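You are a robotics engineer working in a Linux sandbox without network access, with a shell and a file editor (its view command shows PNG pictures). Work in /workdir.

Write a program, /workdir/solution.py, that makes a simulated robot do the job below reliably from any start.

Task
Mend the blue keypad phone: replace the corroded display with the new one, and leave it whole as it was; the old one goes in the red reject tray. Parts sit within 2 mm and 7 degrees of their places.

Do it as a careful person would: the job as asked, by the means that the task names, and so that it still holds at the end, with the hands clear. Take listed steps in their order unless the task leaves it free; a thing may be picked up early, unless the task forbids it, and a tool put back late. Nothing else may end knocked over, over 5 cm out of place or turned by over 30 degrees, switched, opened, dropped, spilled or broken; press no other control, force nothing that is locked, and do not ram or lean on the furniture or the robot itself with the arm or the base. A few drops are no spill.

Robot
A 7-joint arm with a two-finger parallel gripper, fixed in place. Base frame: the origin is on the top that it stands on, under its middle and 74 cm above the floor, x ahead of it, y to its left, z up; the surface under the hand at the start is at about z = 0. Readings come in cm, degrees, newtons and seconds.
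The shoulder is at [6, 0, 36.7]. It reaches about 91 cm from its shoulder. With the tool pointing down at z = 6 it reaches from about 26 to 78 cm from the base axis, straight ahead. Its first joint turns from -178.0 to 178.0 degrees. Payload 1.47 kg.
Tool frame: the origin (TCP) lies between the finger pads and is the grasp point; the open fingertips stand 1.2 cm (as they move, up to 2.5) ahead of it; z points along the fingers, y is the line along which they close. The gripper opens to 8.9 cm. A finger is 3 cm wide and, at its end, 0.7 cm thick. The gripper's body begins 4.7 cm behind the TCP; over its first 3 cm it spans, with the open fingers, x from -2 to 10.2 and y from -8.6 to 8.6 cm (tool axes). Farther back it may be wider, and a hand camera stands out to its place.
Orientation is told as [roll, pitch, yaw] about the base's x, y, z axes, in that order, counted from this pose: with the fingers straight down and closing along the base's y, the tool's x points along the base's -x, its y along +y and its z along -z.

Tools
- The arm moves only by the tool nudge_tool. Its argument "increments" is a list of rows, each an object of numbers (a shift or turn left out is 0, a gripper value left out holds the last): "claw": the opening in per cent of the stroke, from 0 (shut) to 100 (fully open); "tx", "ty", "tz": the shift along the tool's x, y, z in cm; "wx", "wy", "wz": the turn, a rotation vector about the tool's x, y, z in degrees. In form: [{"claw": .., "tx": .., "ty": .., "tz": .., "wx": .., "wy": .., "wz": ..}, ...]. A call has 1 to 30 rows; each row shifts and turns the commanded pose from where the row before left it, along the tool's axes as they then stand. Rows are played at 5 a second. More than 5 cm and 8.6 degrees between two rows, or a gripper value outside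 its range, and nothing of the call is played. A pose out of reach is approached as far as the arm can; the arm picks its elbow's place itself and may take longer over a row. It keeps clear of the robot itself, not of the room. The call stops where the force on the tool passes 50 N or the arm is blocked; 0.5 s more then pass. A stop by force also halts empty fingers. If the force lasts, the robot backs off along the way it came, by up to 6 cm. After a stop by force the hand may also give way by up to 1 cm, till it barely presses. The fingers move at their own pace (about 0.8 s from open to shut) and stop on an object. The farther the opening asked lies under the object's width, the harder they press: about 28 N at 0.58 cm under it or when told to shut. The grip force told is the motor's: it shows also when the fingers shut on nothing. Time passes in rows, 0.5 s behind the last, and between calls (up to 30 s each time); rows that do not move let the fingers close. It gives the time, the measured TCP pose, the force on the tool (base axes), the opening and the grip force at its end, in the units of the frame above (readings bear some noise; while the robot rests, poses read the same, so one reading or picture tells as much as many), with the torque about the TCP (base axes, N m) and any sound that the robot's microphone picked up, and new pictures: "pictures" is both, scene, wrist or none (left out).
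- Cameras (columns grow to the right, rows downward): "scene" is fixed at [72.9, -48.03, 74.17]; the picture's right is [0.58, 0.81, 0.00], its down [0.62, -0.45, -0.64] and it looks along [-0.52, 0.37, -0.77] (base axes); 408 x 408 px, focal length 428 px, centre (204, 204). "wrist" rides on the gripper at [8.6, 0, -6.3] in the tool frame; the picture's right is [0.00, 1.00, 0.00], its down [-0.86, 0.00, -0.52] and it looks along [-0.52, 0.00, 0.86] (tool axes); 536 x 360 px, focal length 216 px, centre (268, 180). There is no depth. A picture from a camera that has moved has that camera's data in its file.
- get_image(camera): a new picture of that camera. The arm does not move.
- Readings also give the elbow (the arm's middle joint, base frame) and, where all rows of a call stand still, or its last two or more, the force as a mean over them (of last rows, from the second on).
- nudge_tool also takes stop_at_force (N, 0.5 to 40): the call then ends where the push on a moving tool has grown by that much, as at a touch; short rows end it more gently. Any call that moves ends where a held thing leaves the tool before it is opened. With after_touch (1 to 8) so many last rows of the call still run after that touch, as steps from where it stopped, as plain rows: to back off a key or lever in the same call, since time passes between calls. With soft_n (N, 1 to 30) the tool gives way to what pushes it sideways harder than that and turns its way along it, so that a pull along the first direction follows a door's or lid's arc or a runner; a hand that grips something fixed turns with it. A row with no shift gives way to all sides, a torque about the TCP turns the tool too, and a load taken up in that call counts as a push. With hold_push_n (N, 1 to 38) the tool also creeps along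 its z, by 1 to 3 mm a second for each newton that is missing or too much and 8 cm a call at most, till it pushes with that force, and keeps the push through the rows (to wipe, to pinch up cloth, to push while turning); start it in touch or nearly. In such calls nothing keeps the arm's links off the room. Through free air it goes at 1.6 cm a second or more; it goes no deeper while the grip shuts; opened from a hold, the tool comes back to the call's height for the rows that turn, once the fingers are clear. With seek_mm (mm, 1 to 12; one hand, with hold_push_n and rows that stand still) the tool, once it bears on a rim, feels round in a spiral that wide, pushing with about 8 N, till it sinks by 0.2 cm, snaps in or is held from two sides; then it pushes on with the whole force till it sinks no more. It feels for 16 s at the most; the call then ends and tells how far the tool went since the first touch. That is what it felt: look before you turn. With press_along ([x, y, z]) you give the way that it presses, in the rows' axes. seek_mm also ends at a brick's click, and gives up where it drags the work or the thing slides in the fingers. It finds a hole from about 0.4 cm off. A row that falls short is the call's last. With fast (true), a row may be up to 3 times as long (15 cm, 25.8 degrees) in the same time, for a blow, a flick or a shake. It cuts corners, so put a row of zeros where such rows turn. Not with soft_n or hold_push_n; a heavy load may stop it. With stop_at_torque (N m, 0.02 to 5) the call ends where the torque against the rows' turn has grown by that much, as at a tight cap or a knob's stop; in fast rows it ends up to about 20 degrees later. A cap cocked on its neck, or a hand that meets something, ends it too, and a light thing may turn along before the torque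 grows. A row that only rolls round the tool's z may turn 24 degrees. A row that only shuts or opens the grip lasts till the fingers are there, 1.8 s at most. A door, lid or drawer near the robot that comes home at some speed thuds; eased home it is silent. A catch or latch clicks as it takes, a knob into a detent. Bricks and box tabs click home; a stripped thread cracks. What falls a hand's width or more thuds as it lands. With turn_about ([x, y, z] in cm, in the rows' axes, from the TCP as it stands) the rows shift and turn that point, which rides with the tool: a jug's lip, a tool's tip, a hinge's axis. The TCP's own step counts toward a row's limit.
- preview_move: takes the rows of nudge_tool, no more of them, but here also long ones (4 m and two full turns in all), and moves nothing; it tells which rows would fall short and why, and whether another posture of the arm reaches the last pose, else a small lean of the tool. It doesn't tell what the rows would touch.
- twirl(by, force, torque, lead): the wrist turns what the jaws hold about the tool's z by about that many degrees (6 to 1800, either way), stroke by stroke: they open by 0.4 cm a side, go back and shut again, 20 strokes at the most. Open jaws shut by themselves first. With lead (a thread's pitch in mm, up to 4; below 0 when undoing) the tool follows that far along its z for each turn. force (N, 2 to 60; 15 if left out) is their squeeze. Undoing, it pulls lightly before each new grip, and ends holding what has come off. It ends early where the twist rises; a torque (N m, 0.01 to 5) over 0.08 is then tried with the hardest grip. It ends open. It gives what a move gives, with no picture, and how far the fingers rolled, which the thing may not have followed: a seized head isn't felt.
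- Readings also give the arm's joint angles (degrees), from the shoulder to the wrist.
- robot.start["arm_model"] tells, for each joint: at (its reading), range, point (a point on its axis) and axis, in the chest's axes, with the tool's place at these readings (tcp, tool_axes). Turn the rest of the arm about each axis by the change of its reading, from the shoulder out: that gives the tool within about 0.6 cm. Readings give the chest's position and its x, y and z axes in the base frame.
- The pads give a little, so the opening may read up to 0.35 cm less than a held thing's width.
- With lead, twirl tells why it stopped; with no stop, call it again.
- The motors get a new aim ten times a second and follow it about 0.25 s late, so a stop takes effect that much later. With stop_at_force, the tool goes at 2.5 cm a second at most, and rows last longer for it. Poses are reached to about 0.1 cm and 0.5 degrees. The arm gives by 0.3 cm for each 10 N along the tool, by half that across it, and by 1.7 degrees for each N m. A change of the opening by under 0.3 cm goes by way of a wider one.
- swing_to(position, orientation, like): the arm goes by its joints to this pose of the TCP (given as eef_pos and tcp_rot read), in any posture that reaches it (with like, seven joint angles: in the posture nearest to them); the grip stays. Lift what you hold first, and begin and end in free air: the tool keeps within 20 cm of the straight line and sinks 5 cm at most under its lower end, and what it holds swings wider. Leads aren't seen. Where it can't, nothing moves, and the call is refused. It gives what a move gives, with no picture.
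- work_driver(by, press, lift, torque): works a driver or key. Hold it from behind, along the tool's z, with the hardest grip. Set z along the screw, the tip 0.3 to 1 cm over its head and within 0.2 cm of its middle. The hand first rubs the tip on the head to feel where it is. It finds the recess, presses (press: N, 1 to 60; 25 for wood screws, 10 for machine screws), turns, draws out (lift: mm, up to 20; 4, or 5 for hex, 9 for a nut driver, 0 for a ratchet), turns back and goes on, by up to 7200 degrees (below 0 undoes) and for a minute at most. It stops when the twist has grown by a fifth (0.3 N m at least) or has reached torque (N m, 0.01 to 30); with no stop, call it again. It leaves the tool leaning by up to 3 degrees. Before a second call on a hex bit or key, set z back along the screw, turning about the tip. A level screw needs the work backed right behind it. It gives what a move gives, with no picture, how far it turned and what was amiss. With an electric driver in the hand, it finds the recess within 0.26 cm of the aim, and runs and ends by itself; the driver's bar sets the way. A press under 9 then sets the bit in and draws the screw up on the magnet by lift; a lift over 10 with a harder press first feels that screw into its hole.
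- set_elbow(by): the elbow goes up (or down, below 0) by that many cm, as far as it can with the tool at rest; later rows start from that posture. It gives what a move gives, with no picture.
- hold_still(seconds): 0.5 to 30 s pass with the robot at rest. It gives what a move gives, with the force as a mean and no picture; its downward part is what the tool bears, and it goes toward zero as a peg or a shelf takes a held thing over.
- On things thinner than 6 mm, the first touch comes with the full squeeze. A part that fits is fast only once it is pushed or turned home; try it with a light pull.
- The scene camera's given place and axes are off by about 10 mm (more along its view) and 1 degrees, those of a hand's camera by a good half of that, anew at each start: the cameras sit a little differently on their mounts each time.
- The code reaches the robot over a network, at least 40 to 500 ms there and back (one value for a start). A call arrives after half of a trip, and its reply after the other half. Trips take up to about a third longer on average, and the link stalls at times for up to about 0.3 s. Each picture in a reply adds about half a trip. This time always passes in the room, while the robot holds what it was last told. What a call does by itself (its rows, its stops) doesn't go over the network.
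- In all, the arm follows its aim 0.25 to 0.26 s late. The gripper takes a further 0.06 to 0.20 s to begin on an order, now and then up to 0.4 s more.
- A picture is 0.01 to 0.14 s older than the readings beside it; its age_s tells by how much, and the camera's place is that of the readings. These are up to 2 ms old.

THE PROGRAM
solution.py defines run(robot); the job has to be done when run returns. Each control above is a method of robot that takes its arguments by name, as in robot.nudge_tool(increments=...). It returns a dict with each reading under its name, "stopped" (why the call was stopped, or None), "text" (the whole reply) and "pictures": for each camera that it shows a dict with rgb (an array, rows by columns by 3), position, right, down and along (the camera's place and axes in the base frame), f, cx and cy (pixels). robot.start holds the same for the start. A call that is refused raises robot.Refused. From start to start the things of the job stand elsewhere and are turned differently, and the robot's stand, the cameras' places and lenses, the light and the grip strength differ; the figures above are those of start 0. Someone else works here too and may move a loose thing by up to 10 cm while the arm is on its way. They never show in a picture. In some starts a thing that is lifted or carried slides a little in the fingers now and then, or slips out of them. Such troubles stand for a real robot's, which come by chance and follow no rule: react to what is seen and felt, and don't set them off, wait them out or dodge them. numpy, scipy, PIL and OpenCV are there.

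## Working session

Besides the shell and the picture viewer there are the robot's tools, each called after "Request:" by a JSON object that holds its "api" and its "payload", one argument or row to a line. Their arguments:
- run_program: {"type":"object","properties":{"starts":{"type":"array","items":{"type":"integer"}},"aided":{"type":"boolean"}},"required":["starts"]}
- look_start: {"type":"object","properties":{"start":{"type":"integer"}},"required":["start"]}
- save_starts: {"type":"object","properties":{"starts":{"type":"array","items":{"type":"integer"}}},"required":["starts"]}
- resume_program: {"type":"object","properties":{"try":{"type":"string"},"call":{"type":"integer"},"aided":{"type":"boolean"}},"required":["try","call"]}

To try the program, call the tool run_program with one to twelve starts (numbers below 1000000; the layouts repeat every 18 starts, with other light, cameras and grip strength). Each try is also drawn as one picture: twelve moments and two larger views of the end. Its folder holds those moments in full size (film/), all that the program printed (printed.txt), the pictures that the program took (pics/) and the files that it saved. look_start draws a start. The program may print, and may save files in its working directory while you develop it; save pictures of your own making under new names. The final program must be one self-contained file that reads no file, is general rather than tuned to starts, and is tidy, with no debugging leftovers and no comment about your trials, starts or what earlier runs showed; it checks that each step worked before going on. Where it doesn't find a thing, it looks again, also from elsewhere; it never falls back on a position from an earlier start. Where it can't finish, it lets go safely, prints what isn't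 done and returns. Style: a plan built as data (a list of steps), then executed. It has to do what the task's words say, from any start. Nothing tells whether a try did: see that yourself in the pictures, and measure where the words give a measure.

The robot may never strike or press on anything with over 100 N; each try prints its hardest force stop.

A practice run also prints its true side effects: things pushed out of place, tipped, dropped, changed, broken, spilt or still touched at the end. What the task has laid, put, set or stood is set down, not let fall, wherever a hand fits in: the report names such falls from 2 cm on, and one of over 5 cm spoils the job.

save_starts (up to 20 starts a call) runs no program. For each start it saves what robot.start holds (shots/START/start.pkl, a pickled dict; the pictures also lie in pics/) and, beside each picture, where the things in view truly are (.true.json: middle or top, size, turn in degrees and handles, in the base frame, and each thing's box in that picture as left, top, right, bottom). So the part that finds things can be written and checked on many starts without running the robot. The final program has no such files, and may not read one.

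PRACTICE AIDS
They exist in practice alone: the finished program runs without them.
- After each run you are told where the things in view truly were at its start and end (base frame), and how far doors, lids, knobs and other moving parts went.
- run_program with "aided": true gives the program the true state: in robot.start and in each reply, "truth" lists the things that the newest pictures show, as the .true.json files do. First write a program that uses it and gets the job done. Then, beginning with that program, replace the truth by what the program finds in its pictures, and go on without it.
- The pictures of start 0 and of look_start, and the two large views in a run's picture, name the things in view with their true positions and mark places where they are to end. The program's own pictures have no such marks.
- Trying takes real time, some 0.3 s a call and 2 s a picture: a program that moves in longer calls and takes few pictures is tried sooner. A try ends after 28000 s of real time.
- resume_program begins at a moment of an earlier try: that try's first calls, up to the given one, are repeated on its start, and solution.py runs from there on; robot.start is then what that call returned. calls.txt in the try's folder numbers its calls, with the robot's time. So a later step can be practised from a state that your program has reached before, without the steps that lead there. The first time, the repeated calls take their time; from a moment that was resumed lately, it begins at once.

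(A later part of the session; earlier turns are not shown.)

```bash
cd /workdir && cat src/p2*
```

```text
# ---------------------------------------------------------------- seeing

# Ranges of log(red / green), log(blue / green) and log brightness, counted from the table top's,
# then the width of the fade beyond them and the weight of that colour as evidence.
PALETTE = {
    "table": ((-0.03, 0.05), (-0.07, 0.04), (-0.9, 0.3), 0.04, 1.0),
    "paper": ((-0.09, 0.0), (0.06, 0.19), (-0.45, 0.7), 0.04, 1.0),
    "light": ((-0.1, 0.0), (0.06, 0.22), (-0.8, 0.7), 0.06, 1.0),
    "grey": ((-0.12, -0.03), (0.12, 0.26), (-0.95, 0.1), 0.06, 1.0),
    "dark": ((-0.18, 0.0), (0.12, 0.4), (-3.0, -0.85), 0.1, 1.0),
    "blue": ((-0.6, -0.26), (0.45, 0.9), (-1.7, 0.1), 0.12, 1.5),
    "purple": ((0.03, 0.5), (0.3, 1.0), (-1.7, 0.1), 0.1, 2.0),
    "red": ((0.4, 1.5), (-0.15, 0.25), (-1.9, 0.1), 0.15, 1.5),
    "orange": ((0.27, 0.6), (-1.4, -0.15), (-1.2, 0.3), 0.1, 3.0),
    "rust": ((0.14, 0.4), (-0.35, -0.05), (-1.5, -0.4), 0.06, 1.0),
    "verdigris": ((-0.55, -0.18), (-0.08, 0.16), (-1.4, -0.1), 0.06, 1.0),
}
TABLE_TONE = np.array([0.08, -0.2, 5.15])
FAINT_EDGE = 0.035
REACH = 85


def tones(rgb):
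    logs = np.log(rgb + 8.0)
    return np.dstack([logs[..., 0] - logs[..., 1], logs[..., 2] - logs[..., 1], logs.mean(axis=2)])


def sample(image, pixels, method=cv2.INTER_LINEAR):
    """Values of an image at a 2-D array of pixel places; zero outside it."""
    return cv2.remap(image, (pixels - 0.5).astype(np.float32), None, method)


class Camera:
    """What has been learnt about a camera: the error of its given pose and the table's tone in it."""

    def __init__(self):
        self.error = np.eye(4)
        self.table = TABLE_TONE.copy()


class View:
    """One picture, with the maps that poses are judged by."""

    def __init__(self, picture, camera):
        self.camera = camera
        self.given = np.eye(4)
        self.given[:3, :3] = Rotation.from_matrix(
            np.array([picture[axis] for axis in ("right", "down", "along")]).T).as_matrix()
        self.given[:3, 3] = picture["position"]
        self.focal, self.centre = picture["f"], np.array([picture["cx"], picture["cy"]])
        self.rgb = cv2.GaussianBlur(np.asarray(picture["rgb"], np.float32), (0, 0), 0.6)
        self.tones = tones(self.rgb)
        self.open = np.ones(self.rgb.shape[:2], np.float32)
        self.maps = {}

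    @property
    def frame(self):
        return self.given @ self.camera.error

    def project(self, points, frame=np.eye(4), eye=None):
        seen = place(inverse(self.frame if eye is None else eye) @ frame, points)
        return np.where(seen[..., 2:] > 0.5,
                        self.centre + self.focal * seen[..., :2] / np.maximum(seen[..., 2:], 0.5), -99.0)

    def lift(self, pixels, height):
        """Points at the given heights that show at these pixels; nan where there are none."""
        rays = np.c_[(pixels - self.centre) / self.focal, np.ones(len(pixels))] @ self.frame[:3, :3].T
        reach = (height - self.frame[2, 3]) / np.where(rays[:, 2] < -0.05, rays[:, 2], np.nan)
        return self.frame[:3, 3] + rays * reach[:, None]

    def hide(self, corners, margin):
        """Leave out the part of the picture that a convex body covers."""
        seen = place(inverse(self.frame), corners)
        pixels = self.centre + self.focal * seen[:, :2] / np.maximum(seen[:, 2:], 0.5)
        hull = cv2.convexHull(np.round(pixels).astype(np.int32))
        cv2.fillConvexPoly(self.open, hull, 0)
        cv2.polylines(self.open, [hull], True, 0, 2 * margin + 1)
        self.maps.clear()

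    def learn_table(self, phone):
        """Take the table's tone from a ring around the phone's fixture."""
        ring = np.array([(x, y, 0) for x, y, _, _ in rim(PLATE._replace(x=(-12, 12), y=(-8, 8)), 0.5)])
        pixels = self.project(ring, phone)
        found = sample(self.tones, pixels[None])[0]
        found = found[self.shows(pixels) & (np.abs(found - TABLE_TONE) < [0.2, 0.25, 1.0]).all(axis=1)]
        if len(found) > 20:
            self.camera.table = np.median(found, axis=0)
            self.maps.clear()

    def shows(self, pixels):
        return sample(self.open, pixels[None])[0] > 0.99

    def reference(self):
        """Tone of the table top in this picture, whose exposure may differ from the last one's."""
        if "reference" not in self.maps:
            alike = np.abs(self.tones[..., :2] - self.camera.table[:2]).max(axis=2) < 0.04
            level = np.percentile(self.tones[alike, 2], 65) if alike.mean() > 0.03 else self.camera.table[2]
            self.maps["reference"] = np.r_[self.camera.table[:2], level].astype(np.float32)
        return self.maps["reference"]

    def share(self, colour):
        """From 0 to 1, how well each pixel matches a colour."""
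        if colour == "stained":
            stains = np.maximum(self.share("rust"), self.share("verdigris"))
            return cv2.dilate(cv2.blur(stains, (2, 2)), np.ones((7, 7)))
        *ranges, fade, _ = PALETTE[colour]
        low, high = np.array(ranges, np.float32).T + self.reference()
        beyond = np.maximum(low - self.tones, self.tones - high) * np.float32([1, 1, 0.3])
        return np.clip(1 - beyond.max(axis=2) / fade, 0, 1)

    def evidence(self, colour, blur):
        """From -1 to 1, how much each pixel speaks for a colour; 0 where the hand is in the way."""
        if (colour, blur) not in self.maps:
            self.maps[colour, blur] = cv2.GaussianBlur((2 * self.share(colour) - 1) * self.open, (0, 0), blur)
        return self.maps[colour, blur]

    def contrast(self, blur):
        """Products of the picture's gradients (xx, xy, yy), which give the contrast across any line."""
        if blur not in self.maps:
            smooth = cv2.GaussianBlur(self.rgb, (0, 0), blur) * (1 + blur) / np.exp(self.reference()[2]) / 2
            down, right = np.gradient(smooth, axis=(0, 1))
            products = np.dstack([(a * b).mean(axis=2) for a, b in ((right, right), (right, down), (down, down))])
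            self.maps[blur] = np.where(self.open[..., None] > 0, products,
                                       np.float32([1, 0, 1]) * FAINT_EDGE ** 2).astype(np.float32)
        return self.maps[blur]


def visible_edges(shape, frame, view):
    """Indices of the edge points that a view shows, with their pixels and the edges' normals there."""
    pixels = view.project(shape.edges, frame)
    run = view.project(shape.edges + 0.05 * shape.along, frame) - pixels
    normals = run[:, ::-1] * [1, -1] / np.maximum(np.linalg.norm(run, axis=1, keepdims=True), 1e-9)
    other_end = view.project(shape.edges + shape.wall[:, None] * shape.frame[:3, 2], frame)
    wall_pixels = np.abs(((other_end - pixels) * normals).sum(axis=1))
    facing = ((place(inverse(frame), view.frame[None, :3, 3]) - shape.edges) * shape.outward).sum(axis=1) > 0
    seen = np.where(shape.wall > 0, facing, (shape.wall == 0) | ~facing | (wall_pixels > 3.5))
    index = np.flatnonzero(seen & view.shows(pixels + 3 * normals) & view.shows(pixels - 3 * normals))
    return index, pixels[index], normals[index]


def colour_score(shape, frames, view, blur):
    pixels = view.project(shape.spots, frames)
    total, weights = 0.0, 0.0
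    for colour in np.unique(shape.colours):
        chosen = shape.colours == colour
        weight = PALETTE[colour][-1] if colour in PALETTE else 1.0
        total = total + weight * sample(view.evidence(colour, blur), pixels[:, chosen]).sum(axis=1)
        weights += weight * chosen.sum()
    return total / weights


def edge_score(shape, frames, view, blur):
    """Mean contrast, from 0 to 1, across the edges; the first frame decides which of them show."""
    index, _, normals = visible_edges(shape, frames[0], view)
    if len(index) < 8:
        return np.zeros(len(frames))
    products = sample(view.contrast(blur), view.project(shape.edges[index], frames))
    mix = np.c_[normals[:, 0] ** 2, 2 * normals[:, 0] * normals[:, 1], normals[:, 1] ** 2]
    strength = np.sqrt(np.maximum((products * mix).sum(axis=2), 0))
    return (strength / (strength + FAINT_EDGE)).mean(axis=1)


def match(shape, frames, views, blur):
    """How well a shape in each of these poses explains the views: about 1 if it is there, 0 if not."""
    return np.mean([0.5 * colour_score(shape, frames, view, blur) + edge_score(shape, frames, view, blur)
                    for view in views], axis=0)


def climb(shape, start, views, spread, rounds=8, count=250):
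    """Random search around a pose, narrowing round by round."""
    best, cover = np.zeros(6), np.diag(np.square(spread))
    for blur in np.geomspace(3.0, 0.8, 3).repeat(rounds // 3 + 1)[-rounds:]:
        trials = RANDOM.multivariate_normal(best, cover, count)
        trials[0] = best
        scores = match(shape, start @ twist(trials), views, blur) - 0.002 * np.square(trials / spread).sum(axis=1)
        elite = trials[np.argsort(-scores)[:count // 12]]
        best = elite[:count // 25].mean(axis=0)
        cover = 0.8 * (elite - best).T @ (elite - best) / len(elite) + 0.15 * cover
    return start @ twist(best)


def measure_edges(shape, frame, view, reach):
    """Edge points of the shape, with the places and normals of the picture's edges next to them."""
    index, pixels, normals = visible_edges(shape, frame, view)
    keep = shape.sharp[index]
    index, pixels, normals = index[keep], pixels[keep], normals[keep]
    if not len(index):
        return index, pixels, normals
    steps = np.arange(-reach - 1, reach + 1.01, 0.25)
    lines = pixels[:, None] + steps[:, None] * normals[:, None]
    sideways = (normals[:, ::-1] * [1, -1])[:, None]
    profile = np.mean([sample(view.rgb, lines + s * sideways, cv2.INTER_CUBIC) for s in (-1.5, 0, 1.5)], axis=0)
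    slope = np.linalg.norm(profile[:, 4:] - profile[:, :-4], axis=2) / np.exp(view.reference()[2])
    before, middle, after, steps = slope[:, :-2], slope[:, 1:-1], slope[:, 2:], steps[3:-3]
    merit = np.where((middle >= before) & (middle > after), middle * np.exp(-np.square(steps / reach)), 0)
    row, peak = np.arange(len(index)), merit.argmax(axis=1)
    bend = np.minimum((before - 2 * middle + after)[row, peak], -1e-9)
    shift = steps[peak] + 0.125 * np.clip((before - after)[row, peak] / bend, -1, 1)
    keep = merit[row, peak] > FAINT_EDGE
    return index[keep], (pixels + shift[:, None] * normals)[keep], normals[keep]


def edge_errors(shape, frame, view, measured, eye=None):
    index, pixels, normals = measured
    return ((view.project(shape.edges[index], frame, eye) - pixels) * normals).sum(axis=1)


def polish(shape, frame, views, prior, spread):
    """Least-squares fit of the edges, held to a prior pose as firmly as its spread says."""
    for reach in (2.5, 2.0, 1.5):
        measured = [measure_edges(shape, frame, view, reach) for view in views]

        def errors(step):
            trial = frame @ twist(step)
            misses = np.concatenate([edge_errors(shape, trial, *pair) for pair in zip(views, measured)])
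            return np.r_[misses / np.sqrt(np.hypot(misses, 0.5) / 0.5), offset(prior, trial) / spread]

        frame = frame @ twist(least_squares(errors, np.zeros(6), x_scale=[1, 1, 1, 10, 10, 10], max_nfev=8).x)
    return frame


def quality(shape, frame, views):
    return match(shape, frame[None], views, 0.8)[0]


def track(shape, start, views, spread):
    """Pose of a shape that should be near the given one, and how well it matches there."""
    frame = polish(shape, climb(shape, start, views, np.array(spread)), views, start, np.array(spread))
    return frame, quality(shape, frame, views)


def guesses(shape, view, heights, count=4000):
    """Level poses, turned at random, that put the shape's telling colour where the view has it."""
    _, blobs = cv2.connectedComponents((view.evidence(shape.clue, 0.8) > 0.2).astype(np.uint8))
    rows, columns = np.nonzero(blobs)
    if not len(rows):
        return np.zeros((0, 4, 4))
    odds = np.bincount(blobs.ravel())[blobs[rows, columns]] ** -0.5
    chosen = RANDOM.choice(len(rows), count, p=odds / odds.sum())
    frames = twist(np.outer(RANDOM.uniform(-180, 180, count), [0, 0, 0, 0, 0, 1]))
    arms = np.einsum("kij,kj->ki", frames[:, :3, :3], RANDOM.choice(shape.spots[shape.colours == shape.clue], count))
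    levels = RANDOM.choice(heights, count) + arms[:, 2]
    frames[:, :3, 3] = view.lift(np.c_[columns[chosen], rows[chosen]] + 0.5, levels) - arms
    return frames[np.hypot(frames[:, 0, 3], frames[:, 1, 3]) < REACH]


def search(shape, view, heights, spread, count=3):
    """Likely poses of a shape anywhere in a view, best first, each with its quality."""
    trials, found = guesses(shape, view, heights), []
    if not len(trials):
        return found
    trials = trials[np.argsort(-colour_score(shape, trials, view, 2.0))[:150]].repeat(12, axis=0)
    trials = trials @ twist(RANDOM.normal(size=(len(trials), 6)) * spread)
    trials = trials[np.argsort(-colour_score(shape, trials, view, 1.5))]
    while len(trials) and len(found) < count:
        first = trials[0]
        found.append(track(shape, first, [view], spread))
        near = np.linalg.norm(trials[:, :2, 3] - first[:2, 3], axis=1) < np.ptp(shape.spots[:, 1])
        trials = trials[~near | (trials[:, :3, 0] @ first[:3, 0] < 0.7)]
    return sorted(found, key=lambda result: -result[1])


def calibrate(views, phone):
    """Fit the camera's error and the phone's pose to views from several sides; gives the pose."""
    camera, slack = views[0].camera, np.array([0.6, 0.6, 0.6, 0.8, 0.8, 0.8])
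    frames = [track(PHONE, phone, [view], (0.8, 0.8, 0.5, 1, 1, 2))[0] for view in views]
    for _ in range(3):
        measured = [measure_edges(PHONE, frame, view, 1.5) for frame, view in zip(frames, views)]

        def errors(step):
            error, trial = camera.error @ twist(step[:6]), phone @ pose(step[6], step[7], yaw=step[8])
            misses = [edge_errors(PHONE, trial, view, edges, view.given @ error)
                      for view, edges in zip(views, measured)]
            return np.concatenate([*misses, 0.3 * offset(np.eye(4), error) / slack])

        step = least_squares(errors, np.zeros(9), loss="soft_l1", f_scale=0.4).x
        camera.error, phone = camera.error @ twist(step[:6]), phone @ pose(step[6], step[7], yaw=step[8])
        frames = [phone] * len(views)
    return phone
```

```bash
cd /workdir && cat src/p3* src/p4*
```

```text
# ---------------------------------------------------------------- the hand, its reach and its room

STROKE = 8.9
SHOULDER = np.array([6.0, 0.0, 36.7])
DOWN = pose(roll=180)
HAND = [((-2, 2), (-5.5, 5.5), (-7.7, -4.7)),       # palm
        ((-5.2, 3.8), (-5.2, 5.2), (-15, -7.7)),    # motor
        ((3.8, 10.6), (-1.6, 1.6), (-9.3, -5.5)),   # camera
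        ((-5.5, 5.5), (-5.5, 5.5), (-31, -15))]     # wrist
PEDESTAL = [((-13.3, 13.3), (-11.3, 21), (6.3, 10)), ((-8, 8), (-8, 8), (0, 6.3)), ((0, 12), (-6, 6), (10, 45))]
Boxes = namedtuple("Boxes", "centres axes halves")


def fingertip(width):
    """How far the fingertips stand ahead of the TCP at this opening."""
    return np.interp(width, [0, 2.67, 4.01, 4.87, 5.81, 7.1, STROKE], [2.43, 2.5, 2.42, 2.33, 2.15, 1.85, 1.22])


def fingers(width):
    tip, gap = fingertip(width), width / 2
    return [((-1.5, 1.5), span(side * gap, side * (gap + thickness)), (tip - back, tip - front))
            for side in (-1, 1) for thickness, front, back in ((0.7, 0, 1.2), (1.3, 1.2, 4.0), (4.0, 4.0, 9.0))]


def corners(extent):
    return np.array(list(itertools.product(*extent)), float)


def boxes(frames, extents, margin=0.0):
    """The boxes that these extents make in each of the frames."""
    frames, extents = np.reshape(frames, (-1, 4, 4)), np.asarray(extents, float)
    return Boxes(place(frames, extents.mean(axis=2)).reshape(-1, 3),
                 frames[:, :3, :3].repeat(len(extents), axis=0),
                 np.tile(np.ptp(extents, axis=2) / 2 + margin, (len(frames), 1)))


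def collides(frames, extents, obstacles, margin=0.0):
    """For each frame, whether a box that rides on it meets an obstacle (separating axis test)."""
    riders = boxes(frames, extents, margin)
    sizes = [np.einsum("kij,kj->ki", np.abs(group.axes), group.halves) for group in (riders, obstacles)]
    gaps = obstacles.centres - riders.centres[:, None]
    i, j = np.nonzero((np.abs(gaps) < sizes[0][:, None] + sizes[1]).all(axis=2))
    own, other = riders.axes[i].swapaxes(1, 2), obstacles.axes[j].swapaxes(1, 2)
    axes = np.concatenate([own, other, np.cross(own[:, :, None], other[:, None]).reshape(-1, 9, 3)], axis=1)
    depth = (np.abs(axes @ riders.axes[i]) @ riders.halves[i][..., None]
             + np.abs(axes @ obstacles.axes[j]) @ obstacles.halves[j][..., None]
             - np.abs(axes @ gaps[i, j][..., None]))
    hit = np.zeros(len(riders.centres), bool)
    hit[i[(depth > -1e-9).all(axis=(1, 2))]] = True
    return hit.reshape(-1, len(extents)).any(axis=1)


def in_reach(frames):
    """Whether the arm can fold enough for each tool pose, without its elbow sticking far out behind."""
    upper_arm, forearm, hand, wrist_offset = 29.8, 35.1, 24.7, 7.6
    axis = frames[:, :3, 2]
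    wrist = frames[:, :3, 3] - hand * axis - SHOULDER
    aside = wrist - axis * (wrist * axis).sum(axis=1, keepdims=True)
    wrist -= wrist_offset * aside / np.linalg.norm(aside, axis=1, keepdims=True)
    gap = np.linalg.norm(wrist, axis=1)
    bend = np.arccos(np.clip((upper_arm ** 2 + gap ** 2 - forearm ** 2) / (2 * upper_arm * gap), -1, 1))
    overhang = -upper_arm * np.cos(np.arcsin(wrist[:, 2] / gap) + bend)
    return (gap > 14.1) & (gap < 61) & (overhang < 12) & (np.abs(polar(frames)[:, 5]) < 168)


# ---------------------------------------------------------------- ways for the hand

def polar(frames):
    """Bearing, radius and height about the first joint, two leans, and the camera's turn from outward."""
    x, y = frames[..., 0, 3] - SHOULDER[0], frames[..., 1, 3] - SHOULDER[1]
    bearing = np.degrees(np.arctan2(y, x))[..., None]
    turns = Rotation.from_matrix((twist(bearing * [0, 0, 0, 0, 0, -1]) @ frames @ DOWN)[..., :3, :3])
    return np.concatenate([bearing, np.stack([np.hypot(x, y), frames[..., 2, 3]], axis=-1),
                           turns.as_euler("XYZ", degrees=True)], axis=-1)


def from_polar(stations):
    swing = Rotation.from_rotvec(stations[..., :1] * [0, 0, 1], degrees=True)
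    points = swing.apply(stations[..., [1, 0, 2]] * [1, 0, 1]) + SHOULDER * [1, 1, 0]
    turns = swing * Rotation.from_euler("XYZ", stations[..., 3:], degrees=True)
    return twist(np.concatenate([points, turns.as_rotvec(degrees=True)], axis=-1)) @ DOWN


def effort(first, second):
    """Length of the way between two polar stations, with four degrees counting as a centimetre."""
    change = second - first
    length = np.linalg.norm([np.radians(change[0]) * max(first[1], second[1]), change[1], change[2]])
    return max(length, np.linalg.norm(change[3:] + [0, 0, change[0]]) / 4)


def legs(stations):
    """Closely spaced poses from each polar station to the next."""
    return [from_polar(np.linspace(first, second, int(1.25 * effort(first, second)) + 2)[1:])
            for first, second in zip(stations, stations[1:]) if effort(first, second) > 0.01]


def routes(start, goal):
    """Ways from one pose to another: the direct one first, then higher and farther from the base."""
    first, last, ways = polar(start), polar(goal), {}
    for rise, radius in itertools.product((-50, 0, 0.7, 1.5, 3, 6, 12), (0, 20, 23, 27, 33)):
        level = max(first[2], last[2]) + rise
        out, back = (np.r_[end[0], max(end[1], radius), max(end[2], level), end[3:]] for end in (first, last))
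        for turn in ([], [np.r_[out[:3], back[3:]]], [np.r_[back[:3], out[3:]]]):
            stations = np.array([first, out, *turn, back, last])
            ways[stations.tobytes()] = (sum(map(effort, stations, stations[1:])) + 3 * max(rise, 0), stations)
    return (legs(stations) for _, stations in sorted(ways.values(), key=lambda way: way[0]))


def line(start, goal, step):
    """Evenly spaced poses on the straight line from start to goal."""
    change = offset(start, goal)
    count = int(max(np.linalg.norm(change[:3]) / step, np.linalg.norm(change[3:]) / 4)) + 1
    return start @ twist(np.outer(np.arange(1, count + 1) / count, change))


def thinned(start, frames, step, turn):
    """As few of the frames as keep every step and turn within these limits."""
    kept = [start]
    for frame, following in zip(frames, frames[1:]):
        change = offset(kept[-1], following)
        if np.linalg.norm(change[:3]) > step or np.linalg.norm(change[3:]) > turn:
            kept.append(frame)
    return kept[1:] + [frames[-1]]


# ---------------------------------------------------------------- the robot

class Arm:
    """The robot's controls in terms of poses, with its latest readings."""

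    def __init__(self, robot):
        self.robot = robot
        self.wrist, self.scene = Camera(), Camera()
        self.snaps = 0
        self.read(robot.start)

    def listen(self, reply):
        self.snaps += any(row.startswith("heard") and "snap" in row for row in reply["text"].splitlines())
        return reply

    def read(self, reply):
        turn = Rotation.from_euler("xyz", reply["tcp_rot"], degrees=True).as_rotvec(degrees=True)
        self.pose = twist(np.r_[reply["eef_pos"], turn]) @ pose(pitch=180)
        self.width = reply["width"]
        self.listen(reply)

    def rows(self, frames):
        return [dict(zip(("tx", "ty", "tz", "wx", "wy", "wz"), map(float, offset(before, after))))
                for before, after in zip([self.pose, *frames], frames)]

    def play(self, rows, **options):
        """Play rows; tells whether they were stopped."""
        for first in range(0, len(rows), 30):
            reply = self.robot.nudge_tool(increments=rows[first:first + 30], **options)
            self.read(reply)
            if reply["stopped"]:
                if "left the tool" in reply["stopped"]:
                    raise Slip("the part slipped out of the fingers")
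                return True
        return False

    def follow(self, frames):
        if self.play(self.rows(frames)) or distance(self.pose, frames[-1]) > 0.8:
            raise Trouble("the hand did not get where it was sent")

    def move(self, goal, step=1.0):
        self.follow(line(self.pose, goal, step))

    def drive(self, way, step):
        """Follow the legs of a route, with a short rest at each corner so that it is not cut."""
        frames = [self.pose]
        for leg in way:
            frames += thinned(frames[-1], leg, step, 8) + [leg[-1]]
        if way:
            self.follow(frames[1:-1])

    def can_drive(self, way):
        frames = np.concatenate([self.pose[None], *way])
        for coarseness in (1, 1.5, 2.5, 4):
            sparse = thinned(self.pose, frames, 4 * coarseness, 15 * coarseness)
            if len(sparse) <= 30:
                return "would fall short" not in self.listen(self.robot.preview_move(increments=self.rows(sparse)))
        return False

    def feel(self, goal, direction, beyond, force=2.5):
        """Go to a pose and a little beyond, slowly at the end, until a touch; tells whether one came."""
        near, far = (pose(*(length * np.asarray(direction))) @ goal for length in (-0.5, beyond))
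        if (near[:3, 3] - self.pose[:3, 3]) @ direction > 0:
            frames = [*line(self.pose, near, 0.45), *line(near, far, 0.1)]
        else:
            frames = line(self.pose, far, 0.1)
        return self.play(self.rows(frames), stop_at_force=force)

    def set_opening(self, width):
        self.play([{"claw": float(np.clip(100 * width / STROKE, 0, 100))}] * 2)

    def view(self, picture):
        """A picture of the wrist camera, with the fingers left out."""
        view = View(picture, self.wrist)
        for extent in fingers(self.width):
            view.hide(place(self.pose, corners(extent)), 4)
        return view

    def look(self):
        return self.view(self.listen(self.robot.get_image(camera="wrist"))["pictures"]["wrist"])

    def look_from_afar(self):
        return View(self.listen(self.robot.get_image(camera="scene"))["pictures"]["scene"], self.scene)


# ---------------------------------------------------------------- the things and how to hold them

# A grip closes on "width" with the fingertips "tip" above the part's underside, at (x, y) in its frame.
# It closes across the part, or "endwise"; with "feel" the fingertips first touch down on what is below.
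Grip = namedtuple("Grip", "width tip x y endwise lean feel cost", defaults=(0.0, 0.0, False, 0, False, 0.0))
Grasp = namedtuple("Grasp", "grip frame opening")
LEANS = (-45, -35, -25, -15, 15, 25, 35, 45)


def long_grips(width, tips):
    return [Grip(width, tip, x, cost=abs(x) + rank) for rank, tip in enumerate(tips)
            for x in (0, -1.2, 1.2, -2.5, 2.5, -4, 4)]


BOARD_GRIPS = (long_grips(4.5, (-0.35, -0.15)) + [Grip(2.6, 0.12, -1.0, -0.6, feel=True, cost=2.5)]
               + [Grip(4.5, 0.05, lean=lean, feel=True, cost=5) for lean in (-20, 20)])
DISPLAY_GRIPS = [grip._replace(width=width, endwise=endwise, cost=grip.cost + endwise)
                 for width, endwise in ((3.8, False), (4.4, True))
                 for grip in [Grip(0, 0.15, x, cost=abs(x)) for x in (0, -1.2, 1.2)] + [Grip(0, 0.3, cost=2)]
                 + [Grip(0, tip, lean=lean, cost=2 + abs(lean + 5) / 15 + 2 * tip)
                    for tip in (-0.45, 0.08) for lean in LEANS]]


def grasps(grips):
    """Tool poses in the part's frame for each grip, from either end, with a wide and a narrow opening."""
    for grip, side, play in itertools.product(grips, (0, 180), (1.0, 0.5)):
        anchor = 1.5 * grip.lean / 45
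        height = grip.tip + (1.5 - abs(anchor)) * np.sin(np.radians(abs(grip.lean)))
        frame = (pose(yaw=90 * grip.endwise) @ pose(grip.x, grip.y, height, yaw=side) @ pose(pitch=grip.lean)
                 @ DOWN @ pose(x=-anchor, z=-fingertip(grip.width)))
        yield Grasp(grip._replace(cost=grip.cost + 2 * (1 - play)), frame, grip.width + play)


def fits_phone(grip):
    """Whether a part held this way can be put into the phone."""
    return not (grip.endwise or grip.lean or grip.feel) and abs(grip.x) < 0.3 * grip.width


class Thing:
    """Something on the bench: its look, its latest pose and, for a part of the phone, its seat."""

    def __init__(self, name, shape, margin=0.05, grips=(), seat=None, latches=False):
        self.name, self.shape, self.margin = name, shape, margin
        self.grasps, self.seat, self.latches = list(grasps(grips)), seat, latches
        self.frame = None
        self.sure = False
        self.latched = latches

    def solids(self):
        return self.frame @ self.shape.frame, self.shape.solids

    def corners(self):
        frame, extents = self.solids()
        return place(frame, np.concatenate([corners(extent) for extent in extents]))


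Load = namedtuple("Load", "part grasp held")
CELL = 0.5
CRUISE = 2.9


class Bench:
    """Where everything is, and where there is room."""

    def __init__(self):
        self.phone = Thing("phone", PHONE)
        self.cover = Thing("battery cover", COVER, 0.05, long_grips(5.6, (0.1, 0.4)), pose(z=3.3), True)
        self.housing = Thing("inner housing", HOUSING, 0.05, long_grips(5.4, (0.4, 0.8)), pose(z=1.9), True)
        self.board = Thing("circuit board", BOARD, 0.05, BOARD_GRIPS, pose(z=2.5))
        self.old_display = Thing("corroded display", OLD_DISPLAY, 0.05, DISPLAY_GRIPS, pose(-3, 0, 2.0))
        self.new_display = Thing("new display", NEW_DISPLAY, 0.05, DISPLAY_GRIPS, pose(-3, 0, 2.0))
        self.stand = Thing("display stand", STAND, 0.1)
        self.tray = Thing("reject tray", TRAY, 0.2)
        self.leaflet = Thing("leaflet", LEAFLET, 1.0)
        self.things = list(vars(self).values())
        steps = np.arange(-REACH, REACH, CELL)
        self.cells = np.dstack([*np.meshgrid(steps, steps), np.zeros((len(steps),) * 2)])
        self.table = np.zeros(self.cells.shape[:2], bool)

    def others(self, thing):
        return [other for other in self.things if other is not thing and other.frame is not None]

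    def obstacles(self, skip=None, floor=0.0):
        groups = [boxes(np.eye(4), PEDESTAL + [((-200, 200), (-200, 200), (-10, floor))])]
        groups += [boxes(*thing.solids(), thing.margin) for thing in self.others(skip)]
        return Boxes(*map(np.concatenate, zip(*groups)))

    def has_room(self, tools, part, *widths):
        """For each tool pose, whether the hand can be there, with the part between its fingers."""
        hand = HAND + [extent for width in widths for extent in fingers(width)]
        return in_reach(tools) & ~collides(tools, hand, self.obstacles(part))

    def passable(self, tools, width, load):
        """For each tool pose, whether hand and load pass well clear of everything, and above all loose things."""
        margin = 0.3
        obstacles = self.obstacles(load and load.part, CRUISE - margin)
        blocked = collides(tools, HAND + fingers(width), obstacles, margin)
        if load:
            blocked |= collides(tools @ load.held, load.part.shape.solids, obstacles, margin)
        return in_reach(tools) & ~blocked

    def ways(self, start, goal, width, load=None):
        """Free routes from start to goal.  A hand that starts in a tight spot may first work out of it."""
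        if self.passable(goal[None], width, load)[0]:
            for way in routes(start, goal):
                free = self.passable(np.concatenate([*way, goal[None]]), width, load)
                if free[min(np.argmax(free), 4):].all():
                    yield way

    def over(self, tool, load):
        """The lowest pose straight above this one at which the load can be carried, or None."""
        tools = np.array([raised(tool, height) for height in np.arange(0.9, 5, 0.25)])
        free = self.passable(tools, load.grasp.grip.width, load)
        return raised(tools[np.argmax(free)], 0.1) if free.any() else None

    def chart(self, view):
        """Note where a view shows bare table top."""
        pixels = view.project(self.cells.reshape(-1, 3)).reshape(*self.table.shape, 2)
        steep = np.linalg.norm(self.cells - view.frame[:3, 3], axis=2) < 2.5 * view.frame[2, 3]
        self.table |= steep & (sample(view.evidence("table", 1.0), pixels) > 0.3)

    def room(self, part, frames, taken=()):
        """How far the part, lying in each of these poses, would be from other things and the table's edge."""
        free = cv2.morphologyEx(self.table.astype(np.uint8), cv2.MORPH_CLOSE, np.ones((3, 3)))
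        for outline in [thing.corners() for thing in self.others(part)] + list(taken):
            cv2.fillConvexPoly(free, cv2.convexHull(np.round((outline[:, :2] + REACH) / CELL).astype(np.int32)), 0)
        gaps = CELL * cv2.distanceTransform(free, cv2.DIST_L2, 5)
        return sample(gaps, (place(frames, part.shape.edges[::2])[..., :2] + REACH) / CELL + 0.5).min(axis=1)

    def parking(self, part, taken=()):
        """Free places on the table for a part, the best first: near, roomy and in line with the phone."""
        steps = np.arange(-42, 42, 1.5)
        spots = np.array(list(itertools.product(steps, steps, [0], [0], [0], (0, -35, 35, -70, 70, 90, 180))))
        frames = self.phone.frame @ twist(spots)
        room = self.room(part, frames, taken)
        detour = np.linalg.norm(frames[:, :2, 3] - part.frame[:2, 3], axis=1) + np.hypot(*spots[:, :2].T)
        cost = detour / 2 + 5 * np.maximum(0, 3.5 - room) + np.abs(spots[:, 5]) / 5
        usable = np.flatnonzero((room > 1.5) & (polar(frames @ DOWN)[:, 1] > 22))
        return frames[usable[np.argsort(cost[usable])][:1500]]


# ---------------------------------------------------------------- where parts are to go

class Target:
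    """A place for a part: the poses that will do, and a test whether the part is there."""
    base = None
    exact = False

    def __init__(self, bench, part):
        self.bench, self.part = bench, part


class OnTable(Target):
    def goals(self):
        """The cover leaves the nearest place to the housing, which comes out after it."""
        bench, taken = self.bench, []
        if self.part is bench.cover and bench.housing.latched:
            taken = [place(spot, HOUSING.edges) for spot in bench.parking(bench.housing)[:1]]
        return bench.parking(self.part, taken)

    def reached(self):
        frame = self.part.frame
        return frame[2, 3] < 0.25 and tilt(frame) < 3 and self.bench.room(self.part, frame[None])[0] > 1.0


class OnBattery(Target):
    """The thin board rests on the battery, where the fingers can get below its edges again."""
    REST = pose(1.8, 0, 2.0)

    def __init__(self, bench, part):
        super().__init__(bench, part)
        self.base = bench.housing

    def goals(self):
        return np.array([self.base.frame @ self.REST @ pose(yaw=yaw) for yaw in (0, 180)])

    def reached(self):
        x, y, z = offset(self.base.frame @ self.REST, self.part.frame)[:3]
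        return abs(x) < 1.5 and abs(y) < 1.0 and abs(z) < 0.3 and tilt(self.part.frame) < 3


class InTray(Target):
    def __init__(self, bench, part):
        super().__init__(bench, part)
        self.base = bench.tray

    def inside(self, frames, margin):
        outline = place(inverse(self.base.frame) @ frames, self.part.shape.edges)
        return (np.abs(outline) < [5.7 - margin, 4.2 - margin, 1.6]).all(axis=(-2, -1))

    def goals(self):
        spots = np.array(list(itertools.product(np.arange(-3, 3.1, 0.5), np.arange(-1.5, 1.6, 0.5), [0.4],
                                                [0], [0], range(0, 360, 30))))
        frames = self.base.frame @ twist(spots)
        turn = np.degrees(np.arccos(np.clip(frames[:, :3, 0] @ self.part.frame[:3, 0], -1, 1)))
        order = np.argsort(np.hypot(*spots[:, :2].T) + turn / 60)
        return frames[order][self.inside(frames[order], 0.5)]

    def reached(self):
        return self.inside(self.part.frame, -0.3)


class InPhone(Target):
    exact = True

    def goals(self):
        return (self.bench.phone.frame @ self.part.seat)[None]

    def miss(self, frame):
        """By how much a pose is off the seat: sideways (at the part's worst end) and upward."""
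        shift = place(inverse(self.goals()[0]) @ frame, self.part.shape.edges) - self.part.shape.edges
        return np.linalg.norm(shift[:, :2], axis=1).max(), shift[:, 2].mean()

    def reached(self):
        aside, above = self.miss(self.part.frame)
        return aside < 0.15 and above < 0.15 and tilt(self.part.frame) < 2.5
```

```bash
cd /workdir && cat src/p5*
```

```text
# ---------------------------------------------------------------- the job

BACK = pose(z=-3.5)
SINK = np.array([0, 0, -1.0])
SEEN, GLIMPSED = 0.62, 0.4
LEVEL = (0.8, 0.8, 0.05, 0.3, 0.3, 6)
NEARBY = (0.3, 0.3, 0.15, 1.5, 1.5, 2.5)
ANYHOW = (0.6, 0.6, 0.6, 8, 8, 6)


class Mender:
    """Finds, takes and puts the parts, and checks each time that it has worked."""

    def __init__(self, robot):
        self.arm, self.bench = Arm(robot), Bench()
        self.first_pose = self.arm.pose
        self.first_view = self.arm.view(robot.start["pictures"]["wrist"])
        self.scene_view = View(robot.start["pictures"]["scene"], self.arm.scene)
        self.load = None

    # ---- getting about

    def way_to(self, goal, width, onward=()):
        """A free route to a pose that the arm can follow, together with the legs onward from it, or None."""
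        ways = self.bench.ways(self.arm.pose, goal, width, self.load)
        return next((way for way in itertools.islice(ways, 0, 7, 3) if self.arm.can_drive([*way, *onward])), None)

    def travel(self, goal):
        """Go to a pose by a free route; tells whether there was one."""
        way = self.way_to(goal, self.arm.width)
        if way is not None:
            self.arm.drive(way, 2.5 if self.load else 4.5)
            self.check_load()
        return way is not None

    def check_load(self):
        if self.load and self.arm.width < self.load.grasp.grip.width - 0.4:
            raise Slip("the part is no longer between the fingers")

    # ---- looking

    def look(self, hide_load=True):
        view = self.arm.look()
        if self.bench.leaflet.frame is not None:
            view.hide(self.bench.leaflet.corners(), 2)
        if self.load and hide_load:
            view.hide(place(self.arm.pose @ self.load.held, self.load.part.shape.edges), 6)
        return view

    def look_at(self, point, height, apart_from=None):
        """A view of a point from the nearest pose that shows it and its surroundings, or None."""
        height, steps = 7 if self.load else height, np.arange(-12, 12.1, 2)
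        spots = np.array(list(itertools.product(point[0] + steps, point[1] + steps, [height],
                                                [0], [0], range(0, 360, 30))))
        tools = twist(spots) @ DOWN
        eyes = tools @ inverse(self.first_pose) @ self.first_view.frame
        around = point + np.array([(x, y, 0) for x in (-4, 0, 4) for y in (-4, 0, 4)])
        pixels = self.first_view.project(around, eye=eyes)
        hidden = 1 - self.first_view.shows(pixels.reshape(-1, 2)).reshape(len(tools), -1).mean(axis=1)
        cost = (np.linalg.norm(eyes[:, :3, 3] - point, axis=1) + 20 * hidden + np.abs(polar(tools)[:, 5]) / 30
                + np.linalg.norm(pixels[:, 4] - self.first_view.centre, axis=1) / 40)
        usable = self.bench.passable(tools, STROKE, self.load) & (hidden < 0.5)
        if apart_from is not None:
            usable &= np.linalg.norm(eyes[:, :3, 3] - apart_from.frame[:3, 3], axis=1) > 8
        rays = twist(np.c_[np.linspace(point, eyes[usable, :3, 3], 12)[3:].reshape(-1, 3),
                           np.zeros((9 * usable.sum(), 3))])
        usable[usable] = ~collides(rays, [((-1, 1),) * 3], self.bench.obstacles()).reshape(9, -1)[1:].any(axis=0)
        if not self.load:
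            self.arm.set_opening(STROKE)
        for tool in tools[usable][np.argsort(cost[usable])][:40:5]:
            if self.travel(tool):
                return self.look()
        return None

    def confirm(self, thing, spread=NEARBY):
        """Look whether a thing is about where it is believed to be, and correct its pose if so."""
        frame, score = track(thing.shape, thing.frame, [self.look()], spread)
        thing.sure = score > SEEN
        if thing.sure:
            self.note(thing, frame)
        return thing.sure

    def note(self, thing, frame):
        bench = self.bench
        thing.frame, thing.sure = frame, True
        if thing is bench.new_display and abs(frame[2, 3] - 1.3) < 0.3 and distance(frame, bench.phone.frame) > 11:
            bench.stand.frame = levelled(frame)

    def likely_spots(self, thing, heights):
        """Points to look at for a thing, and from how high: its last place, hints from afar, then all around."""
        if thing.frame is not None:
            yield thing.frame[:3, 3], 10
        afar = self.arm.look_from_afar()
        if self.bench.leaflet.frame is not None:
            afar.hide(self.bench.leaflet.corners(), 2)
        for view in (afar, self.overview):
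            for frame, score in search(thing.shape, view, heights, LEVEL, 2)[:1]:
                if score > GLIMPSED:
                    yield frame[:3, 3], 10
        for spot in ((0, 0), (17, 3), (-20, 0), (0, -12), (-20, -12), (17, -12), (20, 14), (-35, 0), (30, 0)):
            yield place(self.bench.phone.frame, np.array([[*spot, 0]]))[0], 18

    def find(self, thing):
        """Search for a thing until two close views agree on its pose."""
        heights, spread = ((0,), LEVEL) if thing is self.bench.tray else ((0, 0.6, 1.3, 2.0, 2.7, 3.5), ANYHOW)
        spots = self.likely_spots(thing, heights)
        for point, height in spots:
            for _ in range(3):
                first = self.look_at(point, height)
                found = search(thing.shape, first, heights, spread) if first else []
                if not found or found[0][1] < GLIMPSED:
                    break
                moved = np.linalg.norm(found[0][0][:2, 3] - point[:2])
                point, was_close, height = found[0][0][:3, 3], height == 10 and moved < 4, 10
                if was_close:
                    second = self.look_at(point, height, first)
                    views = [first, second] if second else [first]
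                    found += search(thing.shape, second, heights, spread, 2) if second else []
                    frame, score = max((track(thing.shape, frame, views, spread) for frame, _ in found),
                                       key=lambda result: result[1])
                    if score > SEEN:
                        return self.note(thing, track(thing.shape, frame, views, np.multiply(spread, 0.5))[0])
                    break
        raise Lost(f"the {thing.name} was not found")

    # ---- the first look round

    def rise_over(self, point):
        """Go above a point, higher than anything on the bench, and turn the camera outward there."""
        start, goal = polar(self.arm.pose), polar(pose(*point) @ DOWN)
        up = np.r_[start[0], max(start[1], 31), max(start[2], 32), start[3:]]
        across = np.r_[goal[0], max(goal[1], 31), up[2:]]
        self.arm.drive(legs([start, up, across, np.r_[across[:2], 32, 0, 0, 0]]), 4.5)

    def find_phone(self):
        """Find the phone and the leaflet from high up."""
        bench, arm = self.bench, self.arm
        hints = [hint for view in (self.first_view, self.scene_view) for hint in search(PHONE, view, [0], LEVEL, 2)]
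        frame, score = max(hints, key=lambda hint: hint[1], default=(None, 0))
        self.rise_over(frame[:3, 3] if score > SEEN else self.scene_view.lift(self.scene_view.centre[None], 0)[0])
        overhead = arm.pose
        for turn in (0, 70, -70):
            arm.move(overhead @ pose(yaw=turn), 4)
            view = arm.look()
            for thing in (bench.phone, bench.leaflet):
                found = search(thing.shape, view, [0], LEVEL, 4) if thing.frame is None else []
                if found and found[0][1] > 0.68:
                    thing.frame, self.overview = levelled(found[0][0]), view
                    for seen in (view, self.scene_view):
                        seen.learn_table(bench.phone.frame if bench.phone.frame is not None else thing.frame)
            if bench.phone.frame is not None and bench.leaflet.frame is not None:
                break
        if bench.phone.frame is None:
            raise Lost("the phone was not found")

    def survey(self):
        """Measure the phone closely, the camera's own error with it, and chart the free table around it."""
        bench, views = self.bench, [self.overview]
        bearing, radius = polar(bench.phone.frame @ DOWN)[:2]
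        for aside, out, height, turn in ((0, 5, 19, 0), (-5, 2, 11, 50), (0, 2, 9, 0), (5, 2, 11, -50)):
            station = np.array([bearing + np.degrees(aside / radius), max(radius, 22) + out, height, 0, 0, turn])
            if self.travel(from_polar(station)):
                views.append(self.arm.look())
        phone = calibrate(views, bench.phone.frame)
        if len(views) < 3 or quality(PHONE, phone, views) < SEEN:
            raise Trouble("the phone could not be measured")
        bench.phone.frame = max((phone, phone @ pose(yaw=180)),
                                key=lambda frame: quality(COVER, frame @ bench.cover.seat, views[1:]))
        for part in (bench.cover, bench.housing, bench.board, bench.old_display):
            self.note(part, bench.phone.frame @ part.seat)
        if bench.leaflet.frame is not None:
            bench.leaflet.frame = levelled(track(LEAFLET, bench.leaflet.frame, views, LEVEL)[0])
        for view in views:
            bench.chart(view)
            if bench.leaflet.frame is not None:
                view.hide(bench.leaflet.corners(), 2)

    def find_supplies(self):
        for thing in (self.bench.new_display, self.bench.tray):
            self.find(thing)

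    # ---- taking and putting

    def free_goals(self, target, load):
        """The target's poses for which the hand has room, each with the tool pose to carry the load to."""
        goals, grasp = target.cached, load.grasp
        tools = raised(goals @ inverse(load.held), 0.1 if target.exact else 0.6)
        usable = self.bench.has_room(tools, load.part, grasp.grip.width, grasp.opening)
        usable &= self.bench.has_room(tools @ BACK, load.part, grasp.opening)
        for goal in goals[usable][:200:4] if len(goals) > 2 else goals[usable]:
            over = self.bench.over(goal @ inverse(load.held), load)
            if over is not None:
                yield goal, over

    def choose(self, part, target):
        """The best grasp with which the part can be taken and brought to the target, or None."""
        bench = self.bench
        frame = part.frame if tilt(part.frame) > 3 else levelled(part.frame, part.frame[2, 3])
        target.cached = target.goals()
        options = [grasp for grasp in part.grasps if fits_phone(grasp.grip) or not target.exact]
        for grasp in sorted(options, key=lambda grasp: grasp.grip.cost + abs(polar(frame @ grasp.frame)[5]) / 60):
            tool, load = frame @ grasp.frame, Load(part, grasp, inverse(grasp.frame))
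            approach, lifted = line(tool @ BACK, tool, 0.5), raised(tool, 1.2)
            if not (bench.has_room(approach, part, grasp.opening).all() and in_reach(lifted[None])[0]
                    and bench.has_room(tool[None], part, grasp.grip.width)[0]):
                continue
            goals = list(itertools.islice(self.free_goals(target, load), 4))
            way = self.way_to(tool @ BACK, grasp.opening, [approach, lifted[None]]) if goals else None
            for goal, over in goals if way is not None else ():
                carry = next(bench.ways(self.leave(lifted, load), over, grasp.grip.width, load), None)
                if carry is not None and self.arm.can_drive([*way, *carry, (goal @ grasp.frame)[None]]):
                    return grasp, way
        return None

    def leave(self, lifted, load):
        """The pose from which a part that has just been lifted is carried off."""
        over = self.bench.over(raised(lifted, -0.9), load)
        return lifted if over is None else over

    def take(self, part, grasp, way):
        arm, bench, grip, expected = self.arm, self.bench, grasp.grip, part.frame
        arm.set_opening(grasp.opening)
        arm.drive(way, 4.5)
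        if not self.confirm(part) or distance(part.frame, expected) > 0.8:
            raise Trouble(f"the {part.name} is not where it was")
        frame = part.frame if tilt(part.frame) > 3 else levelled(part.frame, part.frame[2, 3])
        tool = frame @ grasp.frame
        arm.move(tool @ pose(z=-2.0))
        touched = arm.feel(tool, tool[:3, 2], 0.4 if grip.feel else 0.0)
        miss = offset(tool, arm.pose)
        part.sure = False
        if touched and miss[2] < -0.3:
            raise Trouble(f"the fingers met something beside the {part.name}")
        arm.set_opening(grip.width - 0.6)
        if abs(arm.width - grip.width) > 0.35:
            raise Trouble(f"the fingers did not close on the {part.name}")
        self.load = Load(part, grasp, inverse(grasp.frame @ pose(x=miss[0], z=miss[2])))
        part.latched = False
        arm.move(raised(arm.pose, 1.2), 0.12)
        self.check_load()
        arm.move(self.leave(arm.pose, self.load), 0.5)

    def inspect_load(self):
        """Measure how the part sits in the fingers, where it may have slid."""
        part, view = self.load.part, self.look(hide_load=False)
        for spread in ((0.15, 0.04, 0.1, 0.7, 2, 0.7), (0.6, 0.05, 0.4, 1.5, 8, 1.5)):
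            frame, score = track(part.shape, self.arm.pose @ self.load.held, [view], spread)
            if score > SEEN:
                self.load = self.load._replace(held=inverse(self.arm.pose) @ frame)
                return
        raise Trouble(f"the {part.name} cannot be made out between the fingers")

    def carry(self, target):
        """Bring the load over the best free goal of the target; gives that goal."""
        self.load.part.frame = self.arm.pose @ self.load.held
        target.cached = target.goals()
        for goal, over in itertools.islice(self.free_goals(target, self.load), 6):
            if self.travel(over):
                return goal
        raise Trouble(f"there is no way to carry the {self.load.part.name} to its place")

    def put(self, target):
        """Set the load down at the target and let go of it."""
        goal, part = self.carry(target), self.load.part
        if target.base is self.bench.tray and not self.confirm(target.base, LEVEL):
            self.find(target.base)
            goal = self.carry(target)
        if target.exact:
            self.insert(target, goal)
        else:
            tool = goal @ inverse(self.load.held)
            touched = self.arm.feel(tool, SINK, 0.6)
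            self.check_load()
            if not touched or self.arm.pose[2, 3] > tool[2, 3] + 0.9:
                self.arm.move(raised(tool, CRUISE + 0.2))
                raise Trouble(f"the place for the {part.name} is not as it was")
        self.release()
        self.confirm(part)

    def insert(self, target, goal):
        """Lower the load into its seat, again and again with small corrections until it goes all the way."""
        arm, part, grasp = self.arm, self.load.part, self.load.grasp
        for attempt in range(9):
            if attempt % 3 == 0:
                self.inspect_load()
                if not self.bench.has_room(raised(goal @ inverse(self.load.held), 0.15)[None], part,
                                           grasp.grip.width, grasp.opening)[0]:
                    raise Trouble(f"the {part.name} has slid too far in the fingers")
            shake = RANDOM.normal(size=2) * 0.012 * attempt
            tool = goal @ pose(*shake) @ inverse(self.load.held)
            arm.move(raised(tool, 1.0 if part.latches else 0.6))
            arm.feel(tool, SINK, 0.3)
            self.check_load()
            aside, above = target.miss(arm.pose @ self.load.held)
            if part.latches and aside < 0.12 and above < 0.35:
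                snaps = arm.snaps
                arm.feel(arm.pose, SINK, 0.7, 12)
                return
            if above < 0.13 and aside < 0.14:
                return
            arm.move(raised(arm.pose, 1.2 if part.latches else 0.6), 0.15)
        raise Trouble(f"the {part.name} does not go into its seat")

    def release(self):
        part, grasp, held = self.load
        part.frame, self.load = self.arm.pose @ held, None
        part.frame = levelled(part.frame, part.frame[2, 3]) if tilt(part.frame) < 6 else part.frame
        self.arm.set_opening(grasp.opening)
        self.arm.move(self.arm.pose @ BACK, 0.7)

    def press_home(self, part):
        """Press a seated part down with the shut fingertips until its latches snap."""
        arm, top = self.arm, part.shape.solids[:, 2, 1].max()
        tool = min((part.frame @ pose(z=top + fingertip(0), yaw=side) @ DOWN for side in (0, 180)),
                   key=lambda tool: abs(polar(tool)[5]))
        if not self.travel(raised(tool, 2.0)):
            raise Trouble(f"the {part.name} cannot be reached to press it")
        arm.set_opening(0)
        snaps = arm.snaps
        for force in (20, 32):
            if arm.snaps == snaps:
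                arm.feel(tool, SINK, 1.6, force)
        arm.move(raised(tool, 3.0))
        arm.set_opening(STROKE)
        self.confirm(part)
        part.latched = arm.snaps > snaps

    def recover(self, trouble):
        """After a mishap, end with empty fingers above the bench."""
        if self.load and not isinstance(trouble, Slip):
            try:
                return self.put(self.resting_place(self.load.part))
            except Slip:
                pass
            except Trouble:
                if self.load:
                    self.lay_down()
        if self.load:
            self.load.part.frame, self.load.part.sure = levelled(self.arm.pose @ self.load.held), False
            self.load = None
        self.arm.play([{"tz": -1.0}] * (3 if self.arm.pose[2, 3] < 8 else 0))

    def lay_down(self):
        """Lower the load where it is until it rests on something, and let go."""
        part = self.load.part
        try:
            self.arm.feel(raised(self.arm.pose, -(self.arm.pose @ self.load.held)[2, 3]), SINK, 0.3)
            self.release()
        except Trouble:
            self.load = None
        part.sure = False

    def resting_place(self, part):
        return (OnBattery if part is self.bench.board else OnTable)(self.bench, part)

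    def transfer(self, name, destination):
        """Bring a part to its destination, whatever slips or shifts on the way."""
        part = getattr(self.bench, name)
        target = destination(self.bench, part)
        for _ in range(14):
            try:
                if not part.sure:
                    self.find(part)
                if target.reached():
                    if part.latched or not (target.exact and part.latches):
                        return
                    self.press_home(part)
                    continue
                for place_to_go in (target, self.resting_place(part)):
                    choice = self.choose(part, place_to_go)
                    if choice:
                        self.take(part, *choice)
                        snaps = self.arm.snaps
                        self.put(place_to_go)
                        part.latched = self.arm.snaps > snaps
                        break
                else:
                    part.sure = False
                    raise Trouble(f"there is no way to take hold of the {part.name}")
            except Lost:
                raise
            except Trouble as trouble:
                print(f"Trying again: {trouble}.")
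                self.recover(trouble)
        raise Trouble(f"the {part.name} could not be brought to its place")

    def stand_clear(self):
        """Lift the open hand well above the work."""
        station = polar(self.arm.pose)
        self.arm.set_opening(STROKE)
        self.travel(from_polar(np.r_[station[0], max(station[1], 28), max(station[2], 18), 0, 0, 0]))


Step = namedtuple("Step", "title action arguments", defaults=((),))
PLAN = [
    Step("find the phone", Mender.find_phone),
    Step("measure the phone and the room around it", Mender.survey),
    Step("find the new display and the reject tray", Mender.find_supplies),
    Step("take off the battery cover", Mender.transfer, ("cover", OnTable)),
    Step("take out the inner housing with the battery", Mender.transfer, ("housing", OnTable)),
    Step("lift out the circuit board", Mender.transfer, ("board", OnBattery)),
    Step("put the corroded display in the reject tray", Mender.transfer, ("old_display", InTray)),
    Step("seat the new display", Mender.transfer, ("new_display", InPhone)),
    Step("put the circuit board back on its pins", Mender.transfer, ("board", InPhone)),
    Step("snap the inner housing back", Mender.transfer, ("housing", InPhone)),
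    Step("snap the battery cover back", Mender.transfer, ("cover", InPhone)),
    Step("move the hand clear", Mender.stand_clear),
]


def run(robot):
    mender = Mender(robot)
    for index, step in enumerate(PLAN):
        try:
            step.action(mender, *step.arguments)
        except (Trouble, robot.Refused) as trouble:
            print(f"Stopped: {trouble}.")
            print("Not done:", "; ".join(later.title for later in PLAN[index:]) + ".")
            if mender.load:
                mender.lay_down()
            return
        print(f"Done: {step.title}.")
```

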